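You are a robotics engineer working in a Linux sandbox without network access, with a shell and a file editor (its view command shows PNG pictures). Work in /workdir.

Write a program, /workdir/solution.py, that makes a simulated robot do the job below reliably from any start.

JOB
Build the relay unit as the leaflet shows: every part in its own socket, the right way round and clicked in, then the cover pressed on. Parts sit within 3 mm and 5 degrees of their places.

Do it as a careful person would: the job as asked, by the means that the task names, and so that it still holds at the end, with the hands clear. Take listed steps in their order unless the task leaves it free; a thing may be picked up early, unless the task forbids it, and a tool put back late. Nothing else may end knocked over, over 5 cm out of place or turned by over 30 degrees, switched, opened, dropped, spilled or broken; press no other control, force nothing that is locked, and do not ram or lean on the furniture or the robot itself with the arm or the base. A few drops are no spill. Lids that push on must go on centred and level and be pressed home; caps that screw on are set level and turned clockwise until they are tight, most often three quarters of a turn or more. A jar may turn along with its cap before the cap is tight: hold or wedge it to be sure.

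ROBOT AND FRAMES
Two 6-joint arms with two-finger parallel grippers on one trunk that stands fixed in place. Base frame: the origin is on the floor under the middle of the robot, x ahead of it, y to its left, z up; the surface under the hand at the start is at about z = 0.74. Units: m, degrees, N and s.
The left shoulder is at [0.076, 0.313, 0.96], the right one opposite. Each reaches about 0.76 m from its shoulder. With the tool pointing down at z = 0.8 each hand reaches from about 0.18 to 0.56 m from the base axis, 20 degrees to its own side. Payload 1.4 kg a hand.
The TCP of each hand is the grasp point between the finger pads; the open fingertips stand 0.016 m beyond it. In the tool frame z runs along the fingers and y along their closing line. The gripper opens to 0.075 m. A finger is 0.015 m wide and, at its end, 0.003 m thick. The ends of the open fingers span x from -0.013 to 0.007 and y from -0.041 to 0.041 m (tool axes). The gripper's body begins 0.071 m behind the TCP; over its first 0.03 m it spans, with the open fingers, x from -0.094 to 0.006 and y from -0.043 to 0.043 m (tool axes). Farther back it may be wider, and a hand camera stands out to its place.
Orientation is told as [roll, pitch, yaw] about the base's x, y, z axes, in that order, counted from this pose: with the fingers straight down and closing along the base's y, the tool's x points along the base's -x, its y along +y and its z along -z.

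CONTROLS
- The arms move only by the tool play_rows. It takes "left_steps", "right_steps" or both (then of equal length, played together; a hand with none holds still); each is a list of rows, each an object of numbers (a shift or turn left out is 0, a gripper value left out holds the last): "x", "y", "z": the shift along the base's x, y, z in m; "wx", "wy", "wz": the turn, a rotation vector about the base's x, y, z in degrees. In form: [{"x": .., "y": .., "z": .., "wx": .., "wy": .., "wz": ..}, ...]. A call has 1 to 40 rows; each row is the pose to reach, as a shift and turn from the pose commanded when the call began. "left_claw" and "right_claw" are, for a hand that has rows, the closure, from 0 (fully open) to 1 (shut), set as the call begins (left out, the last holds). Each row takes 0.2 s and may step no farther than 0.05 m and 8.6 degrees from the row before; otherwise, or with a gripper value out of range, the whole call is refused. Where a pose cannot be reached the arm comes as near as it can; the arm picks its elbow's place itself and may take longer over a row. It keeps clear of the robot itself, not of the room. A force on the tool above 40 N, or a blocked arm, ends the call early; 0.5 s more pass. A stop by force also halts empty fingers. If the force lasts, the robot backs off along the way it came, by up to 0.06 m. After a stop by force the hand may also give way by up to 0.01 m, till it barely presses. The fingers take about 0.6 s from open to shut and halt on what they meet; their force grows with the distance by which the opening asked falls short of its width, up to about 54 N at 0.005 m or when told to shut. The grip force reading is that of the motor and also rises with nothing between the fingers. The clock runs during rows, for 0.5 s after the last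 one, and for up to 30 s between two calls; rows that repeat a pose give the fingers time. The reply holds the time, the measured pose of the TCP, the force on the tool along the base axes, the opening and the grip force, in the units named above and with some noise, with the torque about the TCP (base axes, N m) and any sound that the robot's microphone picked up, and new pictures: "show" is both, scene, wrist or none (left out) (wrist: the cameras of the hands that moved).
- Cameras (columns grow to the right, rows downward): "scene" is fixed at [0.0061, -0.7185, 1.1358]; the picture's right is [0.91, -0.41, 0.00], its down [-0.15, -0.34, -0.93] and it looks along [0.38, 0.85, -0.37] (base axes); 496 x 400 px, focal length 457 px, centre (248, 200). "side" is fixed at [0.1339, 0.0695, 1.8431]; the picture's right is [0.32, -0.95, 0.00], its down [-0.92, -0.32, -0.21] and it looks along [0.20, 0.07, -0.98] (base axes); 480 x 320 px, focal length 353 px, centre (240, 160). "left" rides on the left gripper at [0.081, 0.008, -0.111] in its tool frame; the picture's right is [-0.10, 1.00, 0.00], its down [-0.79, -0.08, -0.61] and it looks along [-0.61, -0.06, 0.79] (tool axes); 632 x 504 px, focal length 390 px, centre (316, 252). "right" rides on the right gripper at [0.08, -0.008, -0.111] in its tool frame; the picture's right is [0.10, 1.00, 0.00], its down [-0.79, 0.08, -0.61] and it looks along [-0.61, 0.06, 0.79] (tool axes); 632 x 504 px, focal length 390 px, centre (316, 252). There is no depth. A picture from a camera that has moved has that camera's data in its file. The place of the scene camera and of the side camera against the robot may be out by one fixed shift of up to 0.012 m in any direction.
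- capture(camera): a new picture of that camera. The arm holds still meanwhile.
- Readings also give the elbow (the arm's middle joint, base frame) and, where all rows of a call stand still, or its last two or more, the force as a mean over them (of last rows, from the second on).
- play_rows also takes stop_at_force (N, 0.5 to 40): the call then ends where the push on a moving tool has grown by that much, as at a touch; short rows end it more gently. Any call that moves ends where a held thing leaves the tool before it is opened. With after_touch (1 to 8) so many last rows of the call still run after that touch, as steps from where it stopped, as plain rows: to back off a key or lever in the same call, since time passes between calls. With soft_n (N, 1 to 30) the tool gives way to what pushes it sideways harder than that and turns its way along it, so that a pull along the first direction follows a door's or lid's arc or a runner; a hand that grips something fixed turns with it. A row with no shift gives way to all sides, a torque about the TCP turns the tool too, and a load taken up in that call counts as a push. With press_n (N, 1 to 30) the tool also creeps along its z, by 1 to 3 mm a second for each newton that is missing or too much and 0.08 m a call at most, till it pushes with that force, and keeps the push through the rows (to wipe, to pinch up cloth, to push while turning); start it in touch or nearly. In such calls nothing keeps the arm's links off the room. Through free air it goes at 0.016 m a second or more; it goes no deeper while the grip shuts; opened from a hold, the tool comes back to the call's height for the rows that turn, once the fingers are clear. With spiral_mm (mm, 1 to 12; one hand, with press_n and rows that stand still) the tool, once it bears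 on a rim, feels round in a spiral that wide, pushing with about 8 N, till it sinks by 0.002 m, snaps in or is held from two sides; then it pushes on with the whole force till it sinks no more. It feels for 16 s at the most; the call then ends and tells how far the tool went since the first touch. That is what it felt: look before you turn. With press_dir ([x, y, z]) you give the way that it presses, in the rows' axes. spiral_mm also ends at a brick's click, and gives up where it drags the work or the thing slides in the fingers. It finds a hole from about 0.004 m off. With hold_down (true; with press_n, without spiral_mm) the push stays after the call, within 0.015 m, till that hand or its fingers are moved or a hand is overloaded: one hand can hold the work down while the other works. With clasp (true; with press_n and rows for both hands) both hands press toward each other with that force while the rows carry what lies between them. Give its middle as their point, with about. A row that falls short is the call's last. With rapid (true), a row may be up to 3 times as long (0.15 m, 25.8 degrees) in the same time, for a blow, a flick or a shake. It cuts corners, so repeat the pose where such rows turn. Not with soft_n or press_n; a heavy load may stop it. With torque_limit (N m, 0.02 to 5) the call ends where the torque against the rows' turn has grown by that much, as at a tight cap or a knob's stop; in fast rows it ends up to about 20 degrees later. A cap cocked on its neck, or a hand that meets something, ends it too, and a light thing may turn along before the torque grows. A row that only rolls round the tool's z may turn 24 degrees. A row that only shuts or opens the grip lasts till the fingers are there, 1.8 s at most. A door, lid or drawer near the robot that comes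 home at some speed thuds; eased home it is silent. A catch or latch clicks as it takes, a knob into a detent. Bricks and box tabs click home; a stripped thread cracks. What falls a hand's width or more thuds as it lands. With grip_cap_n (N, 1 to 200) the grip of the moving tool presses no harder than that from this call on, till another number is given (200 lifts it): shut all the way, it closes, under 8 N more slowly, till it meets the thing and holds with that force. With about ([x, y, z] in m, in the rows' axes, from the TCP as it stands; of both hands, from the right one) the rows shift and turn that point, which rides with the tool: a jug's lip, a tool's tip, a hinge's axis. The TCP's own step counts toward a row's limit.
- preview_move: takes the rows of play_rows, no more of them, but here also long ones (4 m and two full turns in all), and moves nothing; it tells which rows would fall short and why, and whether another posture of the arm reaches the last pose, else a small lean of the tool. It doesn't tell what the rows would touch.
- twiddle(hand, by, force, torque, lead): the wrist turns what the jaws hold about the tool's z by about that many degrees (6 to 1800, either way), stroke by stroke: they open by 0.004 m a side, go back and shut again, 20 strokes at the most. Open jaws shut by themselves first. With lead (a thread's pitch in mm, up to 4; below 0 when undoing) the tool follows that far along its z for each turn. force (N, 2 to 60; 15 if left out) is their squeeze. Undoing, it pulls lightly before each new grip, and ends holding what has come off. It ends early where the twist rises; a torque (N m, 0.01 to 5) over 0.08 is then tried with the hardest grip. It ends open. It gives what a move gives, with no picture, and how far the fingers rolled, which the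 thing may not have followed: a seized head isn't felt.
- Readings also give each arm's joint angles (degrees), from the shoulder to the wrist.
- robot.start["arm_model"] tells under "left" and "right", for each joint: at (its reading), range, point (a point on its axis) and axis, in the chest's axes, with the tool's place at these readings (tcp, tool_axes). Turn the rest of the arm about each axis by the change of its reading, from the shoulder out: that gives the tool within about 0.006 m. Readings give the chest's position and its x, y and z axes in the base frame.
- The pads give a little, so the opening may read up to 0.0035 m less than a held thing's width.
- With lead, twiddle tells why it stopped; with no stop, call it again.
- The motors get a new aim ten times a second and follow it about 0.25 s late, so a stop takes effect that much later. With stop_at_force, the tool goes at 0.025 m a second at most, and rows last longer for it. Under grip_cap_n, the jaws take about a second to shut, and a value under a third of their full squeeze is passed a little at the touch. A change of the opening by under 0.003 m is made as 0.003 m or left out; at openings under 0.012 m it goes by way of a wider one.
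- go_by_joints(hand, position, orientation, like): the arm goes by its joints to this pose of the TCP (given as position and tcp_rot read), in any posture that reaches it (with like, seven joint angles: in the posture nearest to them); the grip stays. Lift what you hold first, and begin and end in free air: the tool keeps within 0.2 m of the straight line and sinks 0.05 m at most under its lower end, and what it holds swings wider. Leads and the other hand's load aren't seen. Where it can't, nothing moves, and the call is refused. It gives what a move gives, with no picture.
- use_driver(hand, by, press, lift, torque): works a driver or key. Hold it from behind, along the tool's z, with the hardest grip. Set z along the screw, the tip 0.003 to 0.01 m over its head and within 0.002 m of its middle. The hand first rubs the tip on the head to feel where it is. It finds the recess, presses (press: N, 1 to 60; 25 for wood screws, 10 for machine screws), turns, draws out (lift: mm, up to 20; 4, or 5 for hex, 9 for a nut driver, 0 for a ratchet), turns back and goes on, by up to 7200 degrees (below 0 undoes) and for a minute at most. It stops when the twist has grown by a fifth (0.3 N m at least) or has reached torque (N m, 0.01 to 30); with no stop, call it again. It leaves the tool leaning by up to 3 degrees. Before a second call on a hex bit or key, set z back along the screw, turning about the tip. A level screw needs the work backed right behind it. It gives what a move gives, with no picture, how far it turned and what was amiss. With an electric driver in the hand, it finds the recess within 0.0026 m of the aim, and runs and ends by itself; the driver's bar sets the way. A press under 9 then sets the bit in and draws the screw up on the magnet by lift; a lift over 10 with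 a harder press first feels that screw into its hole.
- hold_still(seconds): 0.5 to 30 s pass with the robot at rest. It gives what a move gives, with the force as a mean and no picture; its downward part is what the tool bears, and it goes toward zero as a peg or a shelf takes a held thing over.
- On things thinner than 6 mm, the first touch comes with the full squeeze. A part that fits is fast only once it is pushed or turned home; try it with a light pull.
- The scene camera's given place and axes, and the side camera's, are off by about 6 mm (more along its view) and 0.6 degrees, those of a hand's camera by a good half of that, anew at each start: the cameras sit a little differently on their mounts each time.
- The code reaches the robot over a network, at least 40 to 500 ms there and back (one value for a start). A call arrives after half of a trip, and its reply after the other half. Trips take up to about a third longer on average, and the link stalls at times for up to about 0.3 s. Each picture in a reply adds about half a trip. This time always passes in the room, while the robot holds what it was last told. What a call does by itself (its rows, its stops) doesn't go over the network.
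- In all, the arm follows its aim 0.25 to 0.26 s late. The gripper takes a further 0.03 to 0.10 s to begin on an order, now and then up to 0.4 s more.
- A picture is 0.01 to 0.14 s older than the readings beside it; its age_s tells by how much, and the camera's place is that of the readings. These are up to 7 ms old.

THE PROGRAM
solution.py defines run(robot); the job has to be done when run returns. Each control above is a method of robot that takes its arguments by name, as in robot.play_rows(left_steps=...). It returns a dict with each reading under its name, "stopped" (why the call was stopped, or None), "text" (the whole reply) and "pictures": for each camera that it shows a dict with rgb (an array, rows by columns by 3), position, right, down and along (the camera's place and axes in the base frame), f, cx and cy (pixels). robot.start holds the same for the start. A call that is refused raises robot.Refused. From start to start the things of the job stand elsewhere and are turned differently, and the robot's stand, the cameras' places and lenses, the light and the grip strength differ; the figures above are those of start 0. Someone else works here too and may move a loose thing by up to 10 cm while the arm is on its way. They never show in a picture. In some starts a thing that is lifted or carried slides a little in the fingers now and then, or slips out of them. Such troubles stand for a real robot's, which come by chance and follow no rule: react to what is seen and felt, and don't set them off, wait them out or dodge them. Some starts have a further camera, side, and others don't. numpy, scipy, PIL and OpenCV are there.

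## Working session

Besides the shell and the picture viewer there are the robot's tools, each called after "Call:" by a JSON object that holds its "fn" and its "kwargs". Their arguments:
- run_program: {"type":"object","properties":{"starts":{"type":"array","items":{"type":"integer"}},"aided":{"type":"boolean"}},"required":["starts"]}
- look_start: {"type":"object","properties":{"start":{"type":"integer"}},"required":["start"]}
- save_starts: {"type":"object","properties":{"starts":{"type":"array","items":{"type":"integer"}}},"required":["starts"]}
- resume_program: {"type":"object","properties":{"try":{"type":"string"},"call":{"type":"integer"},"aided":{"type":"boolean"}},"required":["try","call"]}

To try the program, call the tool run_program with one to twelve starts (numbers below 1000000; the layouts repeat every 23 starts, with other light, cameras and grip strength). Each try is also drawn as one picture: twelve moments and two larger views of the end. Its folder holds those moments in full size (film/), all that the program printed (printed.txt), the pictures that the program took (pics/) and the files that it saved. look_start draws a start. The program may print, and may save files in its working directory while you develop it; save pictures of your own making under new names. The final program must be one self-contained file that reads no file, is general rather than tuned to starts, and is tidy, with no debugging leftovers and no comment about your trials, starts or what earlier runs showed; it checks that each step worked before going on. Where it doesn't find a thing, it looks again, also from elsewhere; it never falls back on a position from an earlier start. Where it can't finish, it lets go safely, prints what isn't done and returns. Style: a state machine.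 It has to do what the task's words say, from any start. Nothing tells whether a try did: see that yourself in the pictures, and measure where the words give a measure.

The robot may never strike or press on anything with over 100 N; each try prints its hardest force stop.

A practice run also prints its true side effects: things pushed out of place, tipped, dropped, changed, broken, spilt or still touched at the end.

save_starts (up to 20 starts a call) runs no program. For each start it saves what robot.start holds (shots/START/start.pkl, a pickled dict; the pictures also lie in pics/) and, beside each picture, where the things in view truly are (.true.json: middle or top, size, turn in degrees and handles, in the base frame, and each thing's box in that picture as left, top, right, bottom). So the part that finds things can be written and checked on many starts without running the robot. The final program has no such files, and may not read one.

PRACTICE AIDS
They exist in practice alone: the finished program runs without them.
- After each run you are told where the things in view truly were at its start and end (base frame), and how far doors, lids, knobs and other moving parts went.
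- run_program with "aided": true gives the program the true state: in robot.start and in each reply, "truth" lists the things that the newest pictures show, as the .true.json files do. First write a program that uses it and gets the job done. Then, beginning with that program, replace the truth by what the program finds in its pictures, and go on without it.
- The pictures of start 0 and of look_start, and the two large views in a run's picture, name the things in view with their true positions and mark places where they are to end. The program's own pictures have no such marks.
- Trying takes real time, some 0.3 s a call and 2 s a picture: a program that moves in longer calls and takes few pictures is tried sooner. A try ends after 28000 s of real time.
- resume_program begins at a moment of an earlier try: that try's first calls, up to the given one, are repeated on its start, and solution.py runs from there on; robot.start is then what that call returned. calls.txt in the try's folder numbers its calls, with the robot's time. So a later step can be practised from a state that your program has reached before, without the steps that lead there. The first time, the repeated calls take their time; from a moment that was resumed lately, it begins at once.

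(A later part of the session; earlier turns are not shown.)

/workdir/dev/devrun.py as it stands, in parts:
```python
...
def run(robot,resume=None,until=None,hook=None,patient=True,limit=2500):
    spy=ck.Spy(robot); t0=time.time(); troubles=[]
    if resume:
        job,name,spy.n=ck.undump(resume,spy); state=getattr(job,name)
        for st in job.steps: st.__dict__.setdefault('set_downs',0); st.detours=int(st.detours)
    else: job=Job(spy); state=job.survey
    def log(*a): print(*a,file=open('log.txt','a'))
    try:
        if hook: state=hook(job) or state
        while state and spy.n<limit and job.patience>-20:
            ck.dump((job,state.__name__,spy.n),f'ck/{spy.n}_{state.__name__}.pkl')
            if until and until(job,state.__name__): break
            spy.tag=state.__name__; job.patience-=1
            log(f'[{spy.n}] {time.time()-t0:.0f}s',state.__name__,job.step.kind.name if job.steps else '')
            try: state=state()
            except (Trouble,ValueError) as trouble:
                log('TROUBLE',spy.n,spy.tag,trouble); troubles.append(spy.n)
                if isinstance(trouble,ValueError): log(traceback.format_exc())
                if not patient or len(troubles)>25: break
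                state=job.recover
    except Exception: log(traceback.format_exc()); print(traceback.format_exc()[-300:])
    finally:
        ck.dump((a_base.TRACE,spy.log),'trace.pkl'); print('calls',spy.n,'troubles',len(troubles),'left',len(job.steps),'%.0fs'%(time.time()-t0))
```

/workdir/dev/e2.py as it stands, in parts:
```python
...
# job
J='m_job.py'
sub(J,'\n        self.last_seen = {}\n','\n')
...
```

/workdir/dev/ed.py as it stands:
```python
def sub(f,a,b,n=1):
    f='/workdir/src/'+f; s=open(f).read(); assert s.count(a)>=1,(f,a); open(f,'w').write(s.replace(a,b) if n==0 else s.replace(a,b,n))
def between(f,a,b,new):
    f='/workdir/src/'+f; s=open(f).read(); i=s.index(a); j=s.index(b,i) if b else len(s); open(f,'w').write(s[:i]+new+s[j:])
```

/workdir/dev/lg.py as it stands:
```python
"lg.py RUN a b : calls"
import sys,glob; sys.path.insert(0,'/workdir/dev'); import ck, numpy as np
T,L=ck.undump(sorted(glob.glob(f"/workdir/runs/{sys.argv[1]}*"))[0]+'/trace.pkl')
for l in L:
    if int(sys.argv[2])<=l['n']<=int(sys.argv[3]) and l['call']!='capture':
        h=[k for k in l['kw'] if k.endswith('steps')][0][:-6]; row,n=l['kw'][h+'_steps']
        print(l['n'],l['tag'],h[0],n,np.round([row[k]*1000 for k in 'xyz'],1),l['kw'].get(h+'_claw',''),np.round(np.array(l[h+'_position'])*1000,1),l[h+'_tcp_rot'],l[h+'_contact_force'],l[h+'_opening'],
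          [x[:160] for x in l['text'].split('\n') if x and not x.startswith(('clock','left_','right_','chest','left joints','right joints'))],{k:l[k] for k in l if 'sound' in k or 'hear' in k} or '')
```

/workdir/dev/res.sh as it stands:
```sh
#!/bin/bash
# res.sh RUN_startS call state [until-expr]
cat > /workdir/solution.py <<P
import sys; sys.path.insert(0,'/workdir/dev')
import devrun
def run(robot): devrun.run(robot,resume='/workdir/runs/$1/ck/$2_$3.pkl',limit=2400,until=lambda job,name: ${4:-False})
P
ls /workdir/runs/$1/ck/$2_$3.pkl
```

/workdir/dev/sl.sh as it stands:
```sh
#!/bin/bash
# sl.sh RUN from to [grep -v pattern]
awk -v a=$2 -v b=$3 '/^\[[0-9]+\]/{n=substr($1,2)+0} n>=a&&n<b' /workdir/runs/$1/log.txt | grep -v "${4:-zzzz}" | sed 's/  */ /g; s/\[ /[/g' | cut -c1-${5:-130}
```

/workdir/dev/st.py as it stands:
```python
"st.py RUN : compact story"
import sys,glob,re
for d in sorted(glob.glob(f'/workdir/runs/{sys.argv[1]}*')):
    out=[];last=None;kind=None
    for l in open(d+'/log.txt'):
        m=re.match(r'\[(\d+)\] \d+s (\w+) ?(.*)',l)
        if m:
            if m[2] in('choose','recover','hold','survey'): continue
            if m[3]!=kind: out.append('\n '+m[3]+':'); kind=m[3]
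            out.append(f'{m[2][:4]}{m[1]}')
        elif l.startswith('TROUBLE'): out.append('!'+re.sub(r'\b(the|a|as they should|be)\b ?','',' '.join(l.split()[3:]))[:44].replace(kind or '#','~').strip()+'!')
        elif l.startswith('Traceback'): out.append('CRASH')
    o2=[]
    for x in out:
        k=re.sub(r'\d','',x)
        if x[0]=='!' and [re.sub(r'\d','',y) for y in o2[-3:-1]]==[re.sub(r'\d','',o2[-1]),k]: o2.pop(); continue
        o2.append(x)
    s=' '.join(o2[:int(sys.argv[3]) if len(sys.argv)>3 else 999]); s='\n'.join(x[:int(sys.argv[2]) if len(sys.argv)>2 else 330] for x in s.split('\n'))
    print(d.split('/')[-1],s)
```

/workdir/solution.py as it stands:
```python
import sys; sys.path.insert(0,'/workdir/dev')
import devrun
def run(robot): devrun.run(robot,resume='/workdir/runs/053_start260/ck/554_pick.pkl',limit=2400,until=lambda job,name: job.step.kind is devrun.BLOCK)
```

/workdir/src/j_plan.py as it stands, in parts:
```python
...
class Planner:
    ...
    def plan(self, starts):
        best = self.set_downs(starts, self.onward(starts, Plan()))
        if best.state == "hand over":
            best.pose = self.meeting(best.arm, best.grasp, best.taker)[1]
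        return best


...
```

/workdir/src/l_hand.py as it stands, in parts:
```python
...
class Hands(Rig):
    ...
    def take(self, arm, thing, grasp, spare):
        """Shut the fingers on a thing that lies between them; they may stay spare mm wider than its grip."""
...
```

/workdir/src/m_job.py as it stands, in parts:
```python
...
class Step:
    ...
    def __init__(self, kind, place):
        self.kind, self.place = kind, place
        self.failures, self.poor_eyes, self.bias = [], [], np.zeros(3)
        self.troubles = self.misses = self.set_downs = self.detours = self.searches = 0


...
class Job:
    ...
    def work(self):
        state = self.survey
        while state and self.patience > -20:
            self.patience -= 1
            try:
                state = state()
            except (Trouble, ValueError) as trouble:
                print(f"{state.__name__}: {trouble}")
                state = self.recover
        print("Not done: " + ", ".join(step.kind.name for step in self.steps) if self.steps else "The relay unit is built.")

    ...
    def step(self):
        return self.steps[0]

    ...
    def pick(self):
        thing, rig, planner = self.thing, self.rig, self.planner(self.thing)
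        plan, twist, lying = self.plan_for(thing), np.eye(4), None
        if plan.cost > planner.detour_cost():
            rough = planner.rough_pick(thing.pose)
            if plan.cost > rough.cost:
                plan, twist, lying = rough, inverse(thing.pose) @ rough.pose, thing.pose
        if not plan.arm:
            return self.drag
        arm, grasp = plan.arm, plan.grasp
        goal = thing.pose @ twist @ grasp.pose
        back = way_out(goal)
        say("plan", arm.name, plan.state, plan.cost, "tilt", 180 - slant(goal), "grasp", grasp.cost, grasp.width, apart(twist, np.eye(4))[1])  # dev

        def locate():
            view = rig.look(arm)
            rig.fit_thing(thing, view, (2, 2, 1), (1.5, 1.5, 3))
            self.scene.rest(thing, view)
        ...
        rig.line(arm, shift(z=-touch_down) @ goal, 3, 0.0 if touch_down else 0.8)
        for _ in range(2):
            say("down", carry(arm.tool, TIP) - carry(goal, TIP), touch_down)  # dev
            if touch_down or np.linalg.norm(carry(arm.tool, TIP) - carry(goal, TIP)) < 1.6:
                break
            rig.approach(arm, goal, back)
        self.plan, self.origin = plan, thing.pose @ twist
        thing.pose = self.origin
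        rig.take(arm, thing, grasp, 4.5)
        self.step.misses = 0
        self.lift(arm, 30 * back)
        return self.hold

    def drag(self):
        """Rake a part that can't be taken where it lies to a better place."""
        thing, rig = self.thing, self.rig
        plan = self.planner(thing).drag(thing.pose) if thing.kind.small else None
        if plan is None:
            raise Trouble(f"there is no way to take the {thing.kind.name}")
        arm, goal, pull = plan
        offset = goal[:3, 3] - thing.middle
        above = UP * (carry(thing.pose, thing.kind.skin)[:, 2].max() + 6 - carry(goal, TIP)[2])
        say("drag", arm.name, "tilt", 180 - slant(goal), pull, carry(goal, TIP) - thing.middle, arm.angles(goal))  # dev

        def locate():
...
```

Call:
{"fn": "resume_program", "kwargs": {"try": "053_start260", "call": 554, "aided": true}}

```text
start 260: the program ran to its end; ended at 2971 s after 764 calls; force stops 0; side effects: ru fuse3 is still touched; picture: runs/054_start260/film.png
truly, at the start (base frame, m): relay board middle [0.418, 0.469, 0.766], turned -81.0 degrees; orange relay middle [0.637, 0.463, 0.754], turned 126.0 degrees; red fuse middle [0.429, 0.104, 0.742], turned -70.0 degrees; terminal block middle [0.394, -0.061, 0.747], turned -88.0 degrees; blue relay middle [0.57, 0.341, 0.763], turned -90.0 degrees; yellow fuse middle [0.632, 0.041, 0.742], turned 111.0 degrees; terminal block middle [0.342, -0.081, 0.747], turned 46.0 degrees; blue relay middle [0.559, 0.256, 0.754], turned -90.0 degrees; blue fuse middle [0.795, -0.233, 0.742], turned -108.0 degrees; terminal block middle [0.408, -0.008, 0.747], turned 115.0 degrees; orange relay middle [0.753, 0.395, 0.746], turned 65.0 degrees; green fuse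 middle [0.704, -0.09, 0.742], turned -140.0 degrees; terminal block middle [0.701, 0.083, 0.747], turned 60.0 degrees; radio module middle [0.662, 0.527, 0.748], turned 53.0 degrees; heat sink middle [0.347, 0.139, 0.75], turned -84.0 degrees; clear cover middle [0.414, -0.262, 0.763], turned 81.0 degrees
truly, at the end (base frame, m): relay board middle [0.533, 0.1, 0.775], turned -90.0 degrees; orange relay middle [0.533, 0.172, 0.78], turned -90.0 degrees; terminal block middle [0.394, -0.061, 0.747], turned -88.0 degrees; blue relay middle [0.533, 0.141, 0.78], turned -90.0 degrees; yellow fuse middle [0.572, 0.141, 0.775], turned -90.0 degrees; terminal block middle [0.342, -0.081, 0.747], turned 46.0 degrees; blue relay middle [0.533, 0.059, 0.78], turned -90.0 degrees; blue fuse middle [0.572, 0.059, 0.775], turned -90.0 degrees; terminal block middle [0.408, -0.008, 0.747], turned 115.0 degrees; orange relay middle [0.533, 0.028, 0.78], turned -90.0 degrees; green fuse middle [0.521, -0.035, 0.742], turned -130.0 degrees; terminal block middle [0.701, 0.083, 0.747], turned 60.0 degrees; radio module middle [0.662, 0.527, 0.748], turned 53.0 degrees; heat sink middle [0.337, 0.139, 0.75], turned -84.0 degrees; clear cover middle [0.414, -0.262, 0.763], turned 81.0 degrees; relay unit housing middle [0.533, 0.1, 0.76], turned -90.0 degrees
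calls 1318 troubles 26 left 8 920s
```

```bash
cd /workdir; python dev/st.py 054_start260 130 | tail -60 | cut -c1-260
```

```text
054_start260 
 yellow fuse: pick554 !fingers did not close on ~! insp565 pick570 put_584 sear588 insp590 pick592 set_603 insp609 pick611 hand620
 blue fuse: insp655 pick660 drag660 insp682 insp684 pick686 drag686 insp708 insp710 pick718 drag718 insp740 pick746 !fingers did n
 green fuse: insp868 pick871 drag871 insp890 pick892 drag892 insp906 pick908 !fingers did not close on ~! insp919 pick921 drag921 
```

```bash
cd /workdir; python dev/st.py 054_start260 1500 | tail -3; dev/sl.sh 054_start260 868 1010 'held|thing|stroke|meet|close in|lifted|choose' 170
```

```text
 yellow fuse: pick554 !fingers did not close on ~! insp565 pick570 put_584 sear588 insp590 pick592 set_603 insp609 pick611 hand620 inse639 push649 rele652 
 blue fuse: insp655 pick660 drag660 insp682 insp684 pick686 drag686 insp708 insp710 pick718 drag718 insp740 pick746 !fingers did not close on ~! insp761 pick769 put_780 sear784 insp786 pick790 put_803 sear807 insp809 pick814 hand826 inse845 push862 rele865 
 green fuse: insp868 pick871 drag871 insp890 pick892 drag892 insp906 pick908 !fingers did not close on ~! insp919 pick921 drag921 insp943 pick945 !fingers did not close on ~! insp960 pick966 !fingers did not close on ~! insp975 pick981 !fingers did not close on ~! insp992 pick998 !fingers did not close on ~! insp1007 pick1013 !fingers did not close on ~! insp1022 pick1028 !fingers did not close on ~! insp1039 pick1045 !fingers did not close on ~! insp1058 pick1064 !fingers did not close on ~! insp1075 pick1081 !fingers did not close on ~! insp1092 pick1098 !fingers did not close on ~! insp1109 pick1115 !fingers did not close on ~! insp1124 pick1130 !fingers did not close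 on ~! insp1141 pick1147 !fingers did not close on ~! insp1156 pick1162 !fingers did not close on ~! insp1175 pick1181 !fingers did not close on ~! insp1192 pick1198 !fingers did not close on ~! insp1207 pick1213 !fingers did not close on ~! insp1224 pick1230 !fingers did not close on ~! insp1239 pick1245 !fingers did not close on ~! insp1256 pick1262 !fingers did not close on ~! insp1273 pick1279 !fingers did not close on ~! insp1288 pick1294 !fingers did not close on ~! insp1303 pick1309 !fingers did not close on ~!
[868] 335s choose green fuse
[868] 335s inspect green fuse
 tray right tray 0.75 268 [-0.4 1. -0.1] 0.28
 first 277.68 0.89 [-0. 1. -0.] [700.9 -88.8 742. ]
[871] 342s pick green fuse
[871] 343s drag green fuse
 drag right tilt 40.00 [-42.5 73.6 0. ] [8.8 -15.2 2.5] [18.7 76.2 42.3 19.2 7.2 -75.8]
 thing green fuse 0.85 [-0.2 -0.5 1.2 0.5 -0.8 -0.2]
 stroke [2.9 1. 0. ] [2.3 0.8 0. ] 739.79 [-1.9 -0.8 4.5]
 stroke [-1.3 6.8 0. ] [1.3 6.2 0. ] 739.56 [-3.7 -3.1 4.3]
 stroke [-5.1 12.4 0. ] [-2.7 16.2 0. ] 739.65 [3.6 -0.8 2.7]
 stroke [-5.5 12.5 0. ] [-7.2 26.2 0. ] 739.85 [4.1 -1.3 4. ]
 stroke [-1.2 2.9 0. ] [-8.1 28.5 0. ] 740.07 [12.8 0.6 1.6]
 stroke [-1. 3.3 0. ] [-8.9 31.2 0. ] 739.36 [-1.6 -4.9 5.2]
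 stroke [-0.7 0.8 0. ] [-9.4 31.8 0. ] 739.71 [3.5 -2.6 3.3]
 stroke [-0.3 -0.4 0. ] [-9.7 31.5 0. ] 739.58 [4.3 -1.1 4. ]
 stroke [-0.5 0.8 0. ] [-10.1 32.2 0. ] 739.63 [3.8 -1.5 2.7]
 stroke [0.5 -1.2 0. ] [-9.7 31.2 0. ] 739.65 [3.6 -2. 3. ]
 stroke [0.1 -0.5 0. ] [-9.6 30.8 0. ] 739.79 [5.4 -1.5 3.7]
 dragged [4.7 1.9 -0.3] [-41.4 72.3 -3.2]
 lifted [-2.1 -1.2 -9.7]
[890] 352s choose green fuse
[890] 352s inspect green fuse
 tray right tray 0.69 405 [-1.3 -1.5 -0.3] 0.27
 first 375.08 0.89 [-0. 1. -0.] [651. -28.4 741.9]
[892] 357s pick green fuse
[892] 358s drag green fuse
 drag right tilt 40.00 [-38.6 -10.4 0. ] [18.3 4.9 1.4] [24.4 70.1 58.1 11.5 14. -104.1]
 thing green fuse 0.88 [-0.5 -0.4 1.4 1. -0.9 -0.1]
 stroke [2.2 1.8 0. ] [1.7 1.5 0. ] 739.54 [-0.9 -1.1 4.6]
 stroke [-4.4 0.9 0. ] [-1.8 2.2 0. ] 740.59 [9.1 4.8 0.5]
 stroke [-0.5 -0.7 0. ] [-2.2 1.6 0. ] 740.18 [2.8 1.3 2.9]
 stroke [-0.5 -0.6 0. ] [-2.6 1.1 0. ] 740.64 [7. 3.2 -0.2]
 stroke [1.3 -0.2 0. ] [-1.6 0.9 0. ] 740.32 [5. 1.8 4.1]
 stroke [-0.2 -0.5 0. ] [-1.8 0.6 0. ] 740.54 [2.5 0.2 3.2]
 dragged [-4. -1.3 0.6] [-37. -9.8 -1.7]
 lifted [-1.3 -0.4 -7.8]
[906] 365s choose green fuse
[906] 365s inspect green fuse
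 tray right tray 0.79 183 [1.7 -3. 2.8] 0.24
 first 258.76 0.90 [-0. 1. -0.] [616.4 -39.1 742.1]
[908] 370s pick green fuse
 plan right move 28.04 tilt 30.00 grasp 2.58 18.90 30.00
 thing green fuse 0.90 [-1.6 -0.9 0.8 0.7 0.2 -0.4]
 thing green fuse 0.91 [-2.4 -0.9 -0.3 1.4 -0.2 -0.6]
 close in 14 [-0.7 1.1 -1.2] 1.33 0.38
 thing green fuse 0.90 [-2.2 -1.1 -0.5 0.6 1.2 -0.1]
 close in 14 [-0.2 1.1 0.3] 1.15 1.08
 down [0.8 -0.9 4.5] 2.50
 gripped 0.00 of 18.90 off [-2.4 -1.1 -3.9 0.3 -0.1 0.2]
TROUBLE 917 pick the fingers did not close on the green fuse as they should
[917] 376s recover green fuse
 lifted [-1.4 -0.3 -5.7]
[919] 377s choose green fuse
[919] 377s inspect green fuse
 tray right tray 0.81 151 [-0.4 2.1 3.2] 0.32
 first 256.94 0.90 [-0. 1. -0.] [620.5 -38. 742.1]
[921] 382s pick green fuse
[921] 383s drag green fuse
 drag right tilt 40.00 [-110. 0. 0.] [18.8 0. 3.3] [20.3 67. 59.7 11.5 4.1 47.9]
 thing green fuse 0.90 [-0.1 -1.4 -2.6 2.3 0.2 -0.3]
 stroke [2.6 1.3 0. ] [2.1 1. 0. ] 740.66 [0.7 0.5 4.9]
 stroke [-4.9 -0.3 0. ] [-1.8 0.8 0. ] 741.10 [4.1 1. 2.7]
 stroke [-5.4 1.8 0. ] [-6.2 2.2 0. ] 741.03 [2.4 0. 3.9]
 stroke [-4. 3.9 0. ] [-9.4 5.4 0. ] 741.66 [5.9 0.6 2.6]
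 stroke [-2.7 4.1 0. ] [-11.5 8.6 0. ] 741.72 [4.2 -0.8 1.7]
 stroke [-1.8 2.9 0. ] [-13. 10.9 0. ] 742.03 [5.2 0. 1.9]
 stroke [-0.3 1.9 0. ] [-13.2 12.4 0. ] 742.03 [4.7 -0.5 2.1]
 stroke [-0.9 1. 0. ] [-13.9 13.2 0. ] 742.12 [4.3 -0.3 2.5]
 stroke [-1.2 -0.2 0. ] [-14.9 13.1 0. ] 742.41 [7.4 -0.3 2.1]
 stroke [0.1 -0.7 0. ] [-14.8 12.5 0. ] 742.12 [4.4 0.1 1.2]
 stroke [-0.3 -0.3 0. ] [-15.1 12.3 0. ] 742.51 [6.9 2.2 1.1]
 stroke [0.1 -0.3 0. ] [-15. 12. 0.] 742.41 [3.9 0. 1.7]
 stroke [1.3 -0.3 0. ] [-14. 11.8 0. ] 742.30 [4.1 0.4 1. ]
 stroke [-0.9 -0.5 0. ] [-14.7 11.4 0. ] 742.87 [7.5 1.7 -0.6]
 dragged [-2.6 -1.9 0.9] [-107.5 -1.5 -1.8]
 lifted [-2.2 -2.2 -8.4]
[943] 392s choose green fuse
[943] 392s inspect green fuse
 tray right tray 0.80 638 [-0.4 -0.9 -0.2] 0.27
 first 377.10 0.89 [-0. 1. -0.] [516.1 -33.6 742. ]
[945] 397s pick green fuse
 plan right hand over 13.78 tilt 15.00 grasp 1.71 18.90 0.00
 thing green fuse 0.89 [-1.2 -0.2 1.2 0.4 0.8 -0.4]
 thing green fuse 0.89 [-0.3 -0.6 -0.3 0.2 0.1 -0.7]
 close in 14 [-1.3 0.8 -1.4] 1.51 0.12
 thing green fuse 0.88 [-0.9 -0.3 -0.1 0.6 -0.3 -0.8]
 close in 14 [0.3 1.2 0.9] 1.35 0.44
 thing green fuse 0.89 [-0.5 -0.8 0.3 0.5 -0.1 0. ]
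 close in 14 [-1.1 -0.8 -2.1] 1.63 0.53
 thing green fuse 0.87 [-0.6 -0.5 -0. 0.8 -0.1 -0.2]
 close in 14 [0.8 -0.1 0.5] 0.81 0.20
 down [-0.5 -0.4 5.6] 2.50
 gripped 0.00 of 18.90 off [-0.9 0.2 -5.6 0.2 -0.1 -0.2]
TROUBLE 958 pick the fingers did not close on the green fuse as they should
[958] 404s recover green fuse
 lifted [-2.4 -0.5 -8.9]
[960] 405s choose green fuse
[960] 405s inspect green fuse
 tray right tray 0.82 644 [3.9 0.4 -0.2] 0.16
 first 41.38 0.74 [-0. 1. -0.] [518.4 -34.2 742. ]
 review 373.06 0.88 [-0. 1. -0.]
[966] 414s pick green fuse
 plan right hand over 16.75 tilt 15.00 grasp 1.71 18.90 0.00
 thing green fuse 0.87 [-0.8 -0.7 0.8 0.2 0.2 -1. ]
 thing green fuse 0.88 [-0.3 -0.3 0.2 0.6 0.2 -0.6]
 close in 14 [-0.5 -0. -1.2] 0.60 0.28
 down [-1. -1.1 5.2] 2.50
 gripped 0.00 of 18.90 off [0. 0.1 -5.4 -0.2 0.1 0.1]
TROUBLE 973 pick the fingers did not close on the green fuse as they should
[973] 419s recover green fuse
 lifted [-1.9 -0.9 -7.4]
[975] 420s choose green fuse
[975] 420s inspect green fuse
 tray right tray 0.83 627 [-1.2 -1.2 -0.5] 0.21
 first 25.89 0.72 [-0. 1. -0.] [517.2 -35. 742.1]
 review 350.04 0.88 [-0. 1. -0.]
[981] 430s pick green fuse
 plan right hand over 35.76 tilt 15.00 grasp 1.71 18.90 0.00
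 thing green fuse 0.88 [-0.2 -0.5 0.5 0.4 0.3 -0.9]
 thing green fuse 0.89 [-1.2 -0.5 0.3 -0.1 0.6 -0.2]
 close in 14 [-1.1 0.2 -2.7] 1.27 0.90
 thing green fuse 0.88 [-0.3 -0.5 -0. 0.8 -0.6 -1. ]
 close in 14 [-0.4 -0.9 -0.9] 1.05 0.80
 down [-0.1 0. 5.9] 2.50
 gripped 0.00 of 18.90 off [-1.4 0.1 -5.7 -0.1 -0.1 -0.3]
TROUBLE 990 pick the fingers did not close on the green fuse as they should
[990] 436s recover green fuse
 lifted [-2.8 -1.4 -8.4]
[992] 437s choose green fuse
[992] 439s inspect green fuse
 tray right tray 0.83 624 [0.3 -0.3 0.1] 0.10
 first 24.64 0.71 [-0. 1. -0.] [517.1 -35.8 742.1]
 review 374.85 0.88 [-0. 1. -0.]
[998] 451s pick green fuse
 plan right hand over 38.67 tilt 15.00 grasp 1.71 18.90 0.00
 thing green fuse 0.89 [-0.6 -0.6 0.8 0.2 1.1 -0.5]
 thing green fuse 0.87 [-0. -0.4 -0.4 0.7 -0.1 -0.7]
 close in 14 [-0.1 -0.1 -1.7] 0.31 0.24
 down [-0.6 -0.4 5.3] 2.50
 gripped 0.00 of 18.90 off [-0.7 0.2 -5.3 0.1 0.1 -0.2]
TROUBLE 1005 pick the fingers did not close on the green fuse as they should
[1005] 456s recover green fuse
 lifted [-2.7 -1.8 -7.3]
[1007] 456s choose green fuse
[1007] 459s inspect green fuse
 tray right tray 0.82 643 [-1. 0. -0.7] 0.17
 first 63.09 0.74 [-0. 1. -0.] [518.5 -34.9 742.2]
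 review 286.53 0.88 [-0. 1. -0.]
```

```bash
cd /workdir; python dev/tr.py 054_start260 945 956 972 raw=1 full=1 z=600 c=3; python dev/lg.py 054_start260 954 958 | cut -c1-170; grep -n "def nest\|NEST" src/*.py | head; grep -n "def nest_kind" -A16 src/c_models.py | cut -c1-170
```

```text
955 pick r 8 [-0.9 -0.6 -1.7]  [512.8 -31.8 774.4] [0.8, -16.8, 55.1] [-2.9, -1.5, 0.3] 0.0281 [] 
957 pick r 7 [  1.7   1.7 -15.9]  [514.1 -30.6 766.7] [0.7, -16.9, 55.1] [-4.5, -4.0, 4.0] 0.0281 [] 
958 pick r 1 [0. 0. 0.] 1.0 [516.6 -28.8 765.2] [0.8, -17.5, 55.1] [3.3, 1.7, 1.3] 0.0 [] 
src/c_models.py:41:def nest_shape():
src/c_models.py:222:NEST = Kind("nest", nest_shape(), [box(239.8, 169.9, 0, 10), box(208.8, 138.7, 10, 19)]
src/h_scene.py:139:        if fit.quality > (0.77 if fixture.kind is NEST else 0.7) and fit.count > 100:
src/h_scene.py:150:        hints = [(*search_mosaic(mosaic([view]), NEST.shape, near, radius, range(-106, -73, 4)), view) for view in own]
src/h_scene.py:152:            fit = fit_widely(NEST.shape, pose, view, 8, 2, 0.8, 8)
src/h_scene.py:153:            if fit.quality > 0.77 and share_seen(view, NEST.shape, fit.pose) > 0.5:
src/h_scene.py:155:                    self.add_fixture(NEST, fit.pose)
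src/h_scene.py:191:                if tray.kind not in (NEST, LEAFLET) and tray.solids()[0].distance(point[None])[0] < 50]
```

View /workdir/view/a.png

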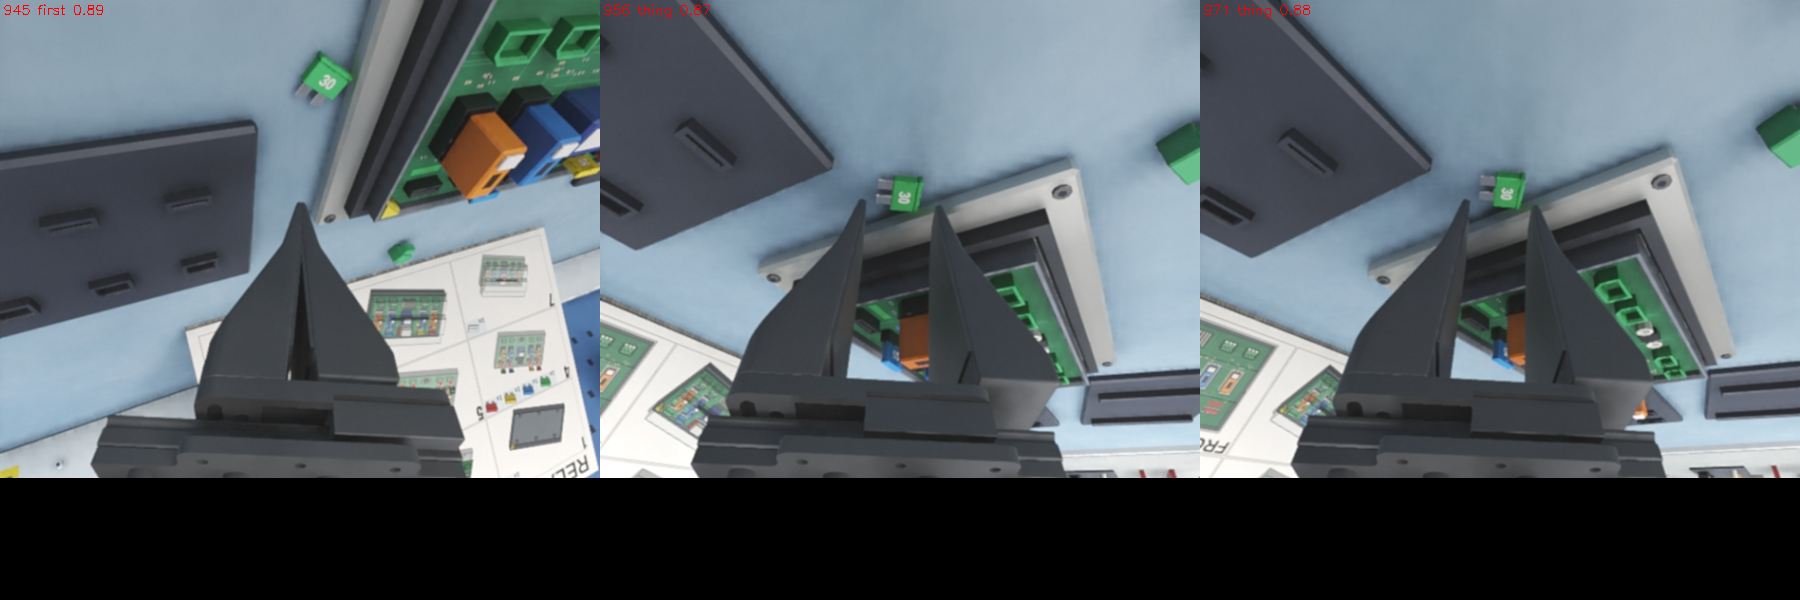

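```bash
cd /workdir/dev; cat > /tmp/e.py <<'EOF'
from ed import *
sub('m_job.py','self.troubles = self.misses = self.set_downs','self.troubles = self.fumbles = self.misses = self.set_downs')
sub('m_job.py','''        if not plan.arm:
            return self.drag
        arm, grasp = plan.arm, plan.grasp''','''        if not plan.arm or (thing.kind.small and self.step.fumbles > 1):
            return self.drag
        arm, grasp = plan.arm, plan.grasp''')
sub('m_job.py','''        rig.take(arm, thing, grasp, 4.5)
        self.step.misses = 0
''','''        self.step.fumbles += 1
        rig.take(arm, thing, grasp, 4.5)
        self.step.misses = self.step.fumbles = 0
''')
sub('m_job.py','''        """Rake a part that can't be taken where it lies to a better place."""
        thing, rig = self.thing, self.rig
''','''        """Rake a part that can't be taken where it lies, or that the fingers missed twice, to a better place."""
        thing, rig = self.thing, self.rig
        self.step.fumbles = 0
''')
EOF
PYTHONPATH=. python /tmp/e.py; cd ..; sed -i "s/st.__dict__.setdefault('set_downs',0);/st.__dict__.setdefault('set_downs',0); st.__dict__.setdefault('fumbles',0);/" dev/devrun.py; dev/res.sh 054_start260 945 pick; grep -n "^ *391\|^ *392" runs/054_start260/calls.txt | head -3; head -3 runs/054_start260/calls.txt | cut -c1-200; wc -l runs/054_start260/calls.txt
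```

```text
/workdir/runs/054_start260/ck/945_pick.pkl
391:391 731.2 s play_rows
392:392 733.4 s play_rows
1 2.3 s play_rows
2 4.2 s play_rows
3 7.2 s play_rows
1318 runs/054_start260/calls.txt
```

Call:
{"fn": "resume_program", "kwargs": {"try": "054_start260", "call": 945, "aided": true}}

```text
start 260: the program ran to its end; ended at 2857 s after 528 calls; force stops 0; side effects: none; picture: runs/055_start260/film.png
truly, at the start (base frame, m): relay board middle [0.418, 0.469, 0.766], turned -81.0 degrees; orange relay middle [0.637, 0.463, 0.754], turned 126.0 degrees; red fuse middle [0.429, 0.104, 0.742], turned -70.0 degrees; terminal block middle [0.394, -0.061, 0.747], turned -88.0 degrees; blue relay middle [0.57, 0.341, 0.763], turned -90.0 degrees; yellow fuse middle [0.632, 0.041, 0.742], turned 111.0 degrees; terminal block middle [0.342, -0.081, 0.747], turned 46.0 degrees; blue relay middle [0.559, 0.256, 0.754], turned -90.0 degrees; blue fuse middle [0.795, -0.233, 0.742], turned -108.0 degrees; terminal block middle [0.408, -0.008, 0.747], turned 115.0 degrees; orange relay middle [0.753, 0.395, 0.746], turned 65.0 degrees; green fuse middle [0.704, -0.09, 0.742], turned -140.0 degrees; terminal block middle [0.701, 0.083, 0.747], turned 60.0 degrees; radio module middle [0.662, 0.527, 0.748], turned 53.0 degrees; heat sink middle [0.347, 0.139, 0.75], turned -84.0 degrees; clear cover middle [0.414, -0.262, 0.763], turned 81.0 degrees
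truly, at the end (base frame, m): relay board middle [0.532, 0.1, 0.775], turned -90.0 degrees; orange relay middle [0.532, 0.172, 0.78], turned -90.0 degrees; red fuse middle [0.571, 0.172, 0.775], turned -90.0 degrees; terminal block middle [0.49, 0.172, 0.775], turned -90.0 degrees; blue relay middle [0.532, 0.141, 0.78], turned -90.0 degrees; yellow fuse middle [0.571, 0.141, 0.775], turned -90.0 degrees; terminal block middle [0.49, 0.141, 0.775], turned -90.0 degrees; blue relay middle [0.532, 0.059, 0.78], turned -90.0 degrees; blue fuse middle [0.571, 0.059, 0.775], turned -90.0 degrees; terminal block middle [0.49, 0.059, 0.775], turned -90.0 degrees; orange relay middle [0.533, 0.028, 0.78], turned -90.0 degrees; green fuse middle [0.572, 0.028, 0.775], turned -91.0 degrees; terminal block middle [0.491, 0.028, 0.775], turned -90.0 degrees; radio module middle [0.571, 0.1, 0.773], turned -90.0 degrees; heat sink middle [0.491, 0.1, 0.775], turned -90.0 degrees; clear cover middle [0.533, 0.1, 0.787], turned 90.0 degrees
calls 1473 troubles 2 left 0 524s
```

```bash
cd /workdir/dev; cat > /tmp/e.py <<'EOF'
from ed import *
sub('m_job.py','except (Trouble, ValueError) as trouble:','except (Trouble, ValueError, IndexError, cv2.error) as trouble:')
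EOF
PYTHONPATH=. python /tmp/e.py; cd ..; python dev/build.py dev/built_v2.py; cp -r src old/src_056; cp dev/stub.py solution.py; cat solution.py
```

```text
dev/built_v2.py 3078 lines; longest 160
import sys; sys.path.insert(0,'/workdir/dev')
import devrun
def run(robot): devrun.run(robot,limit=2200)
```

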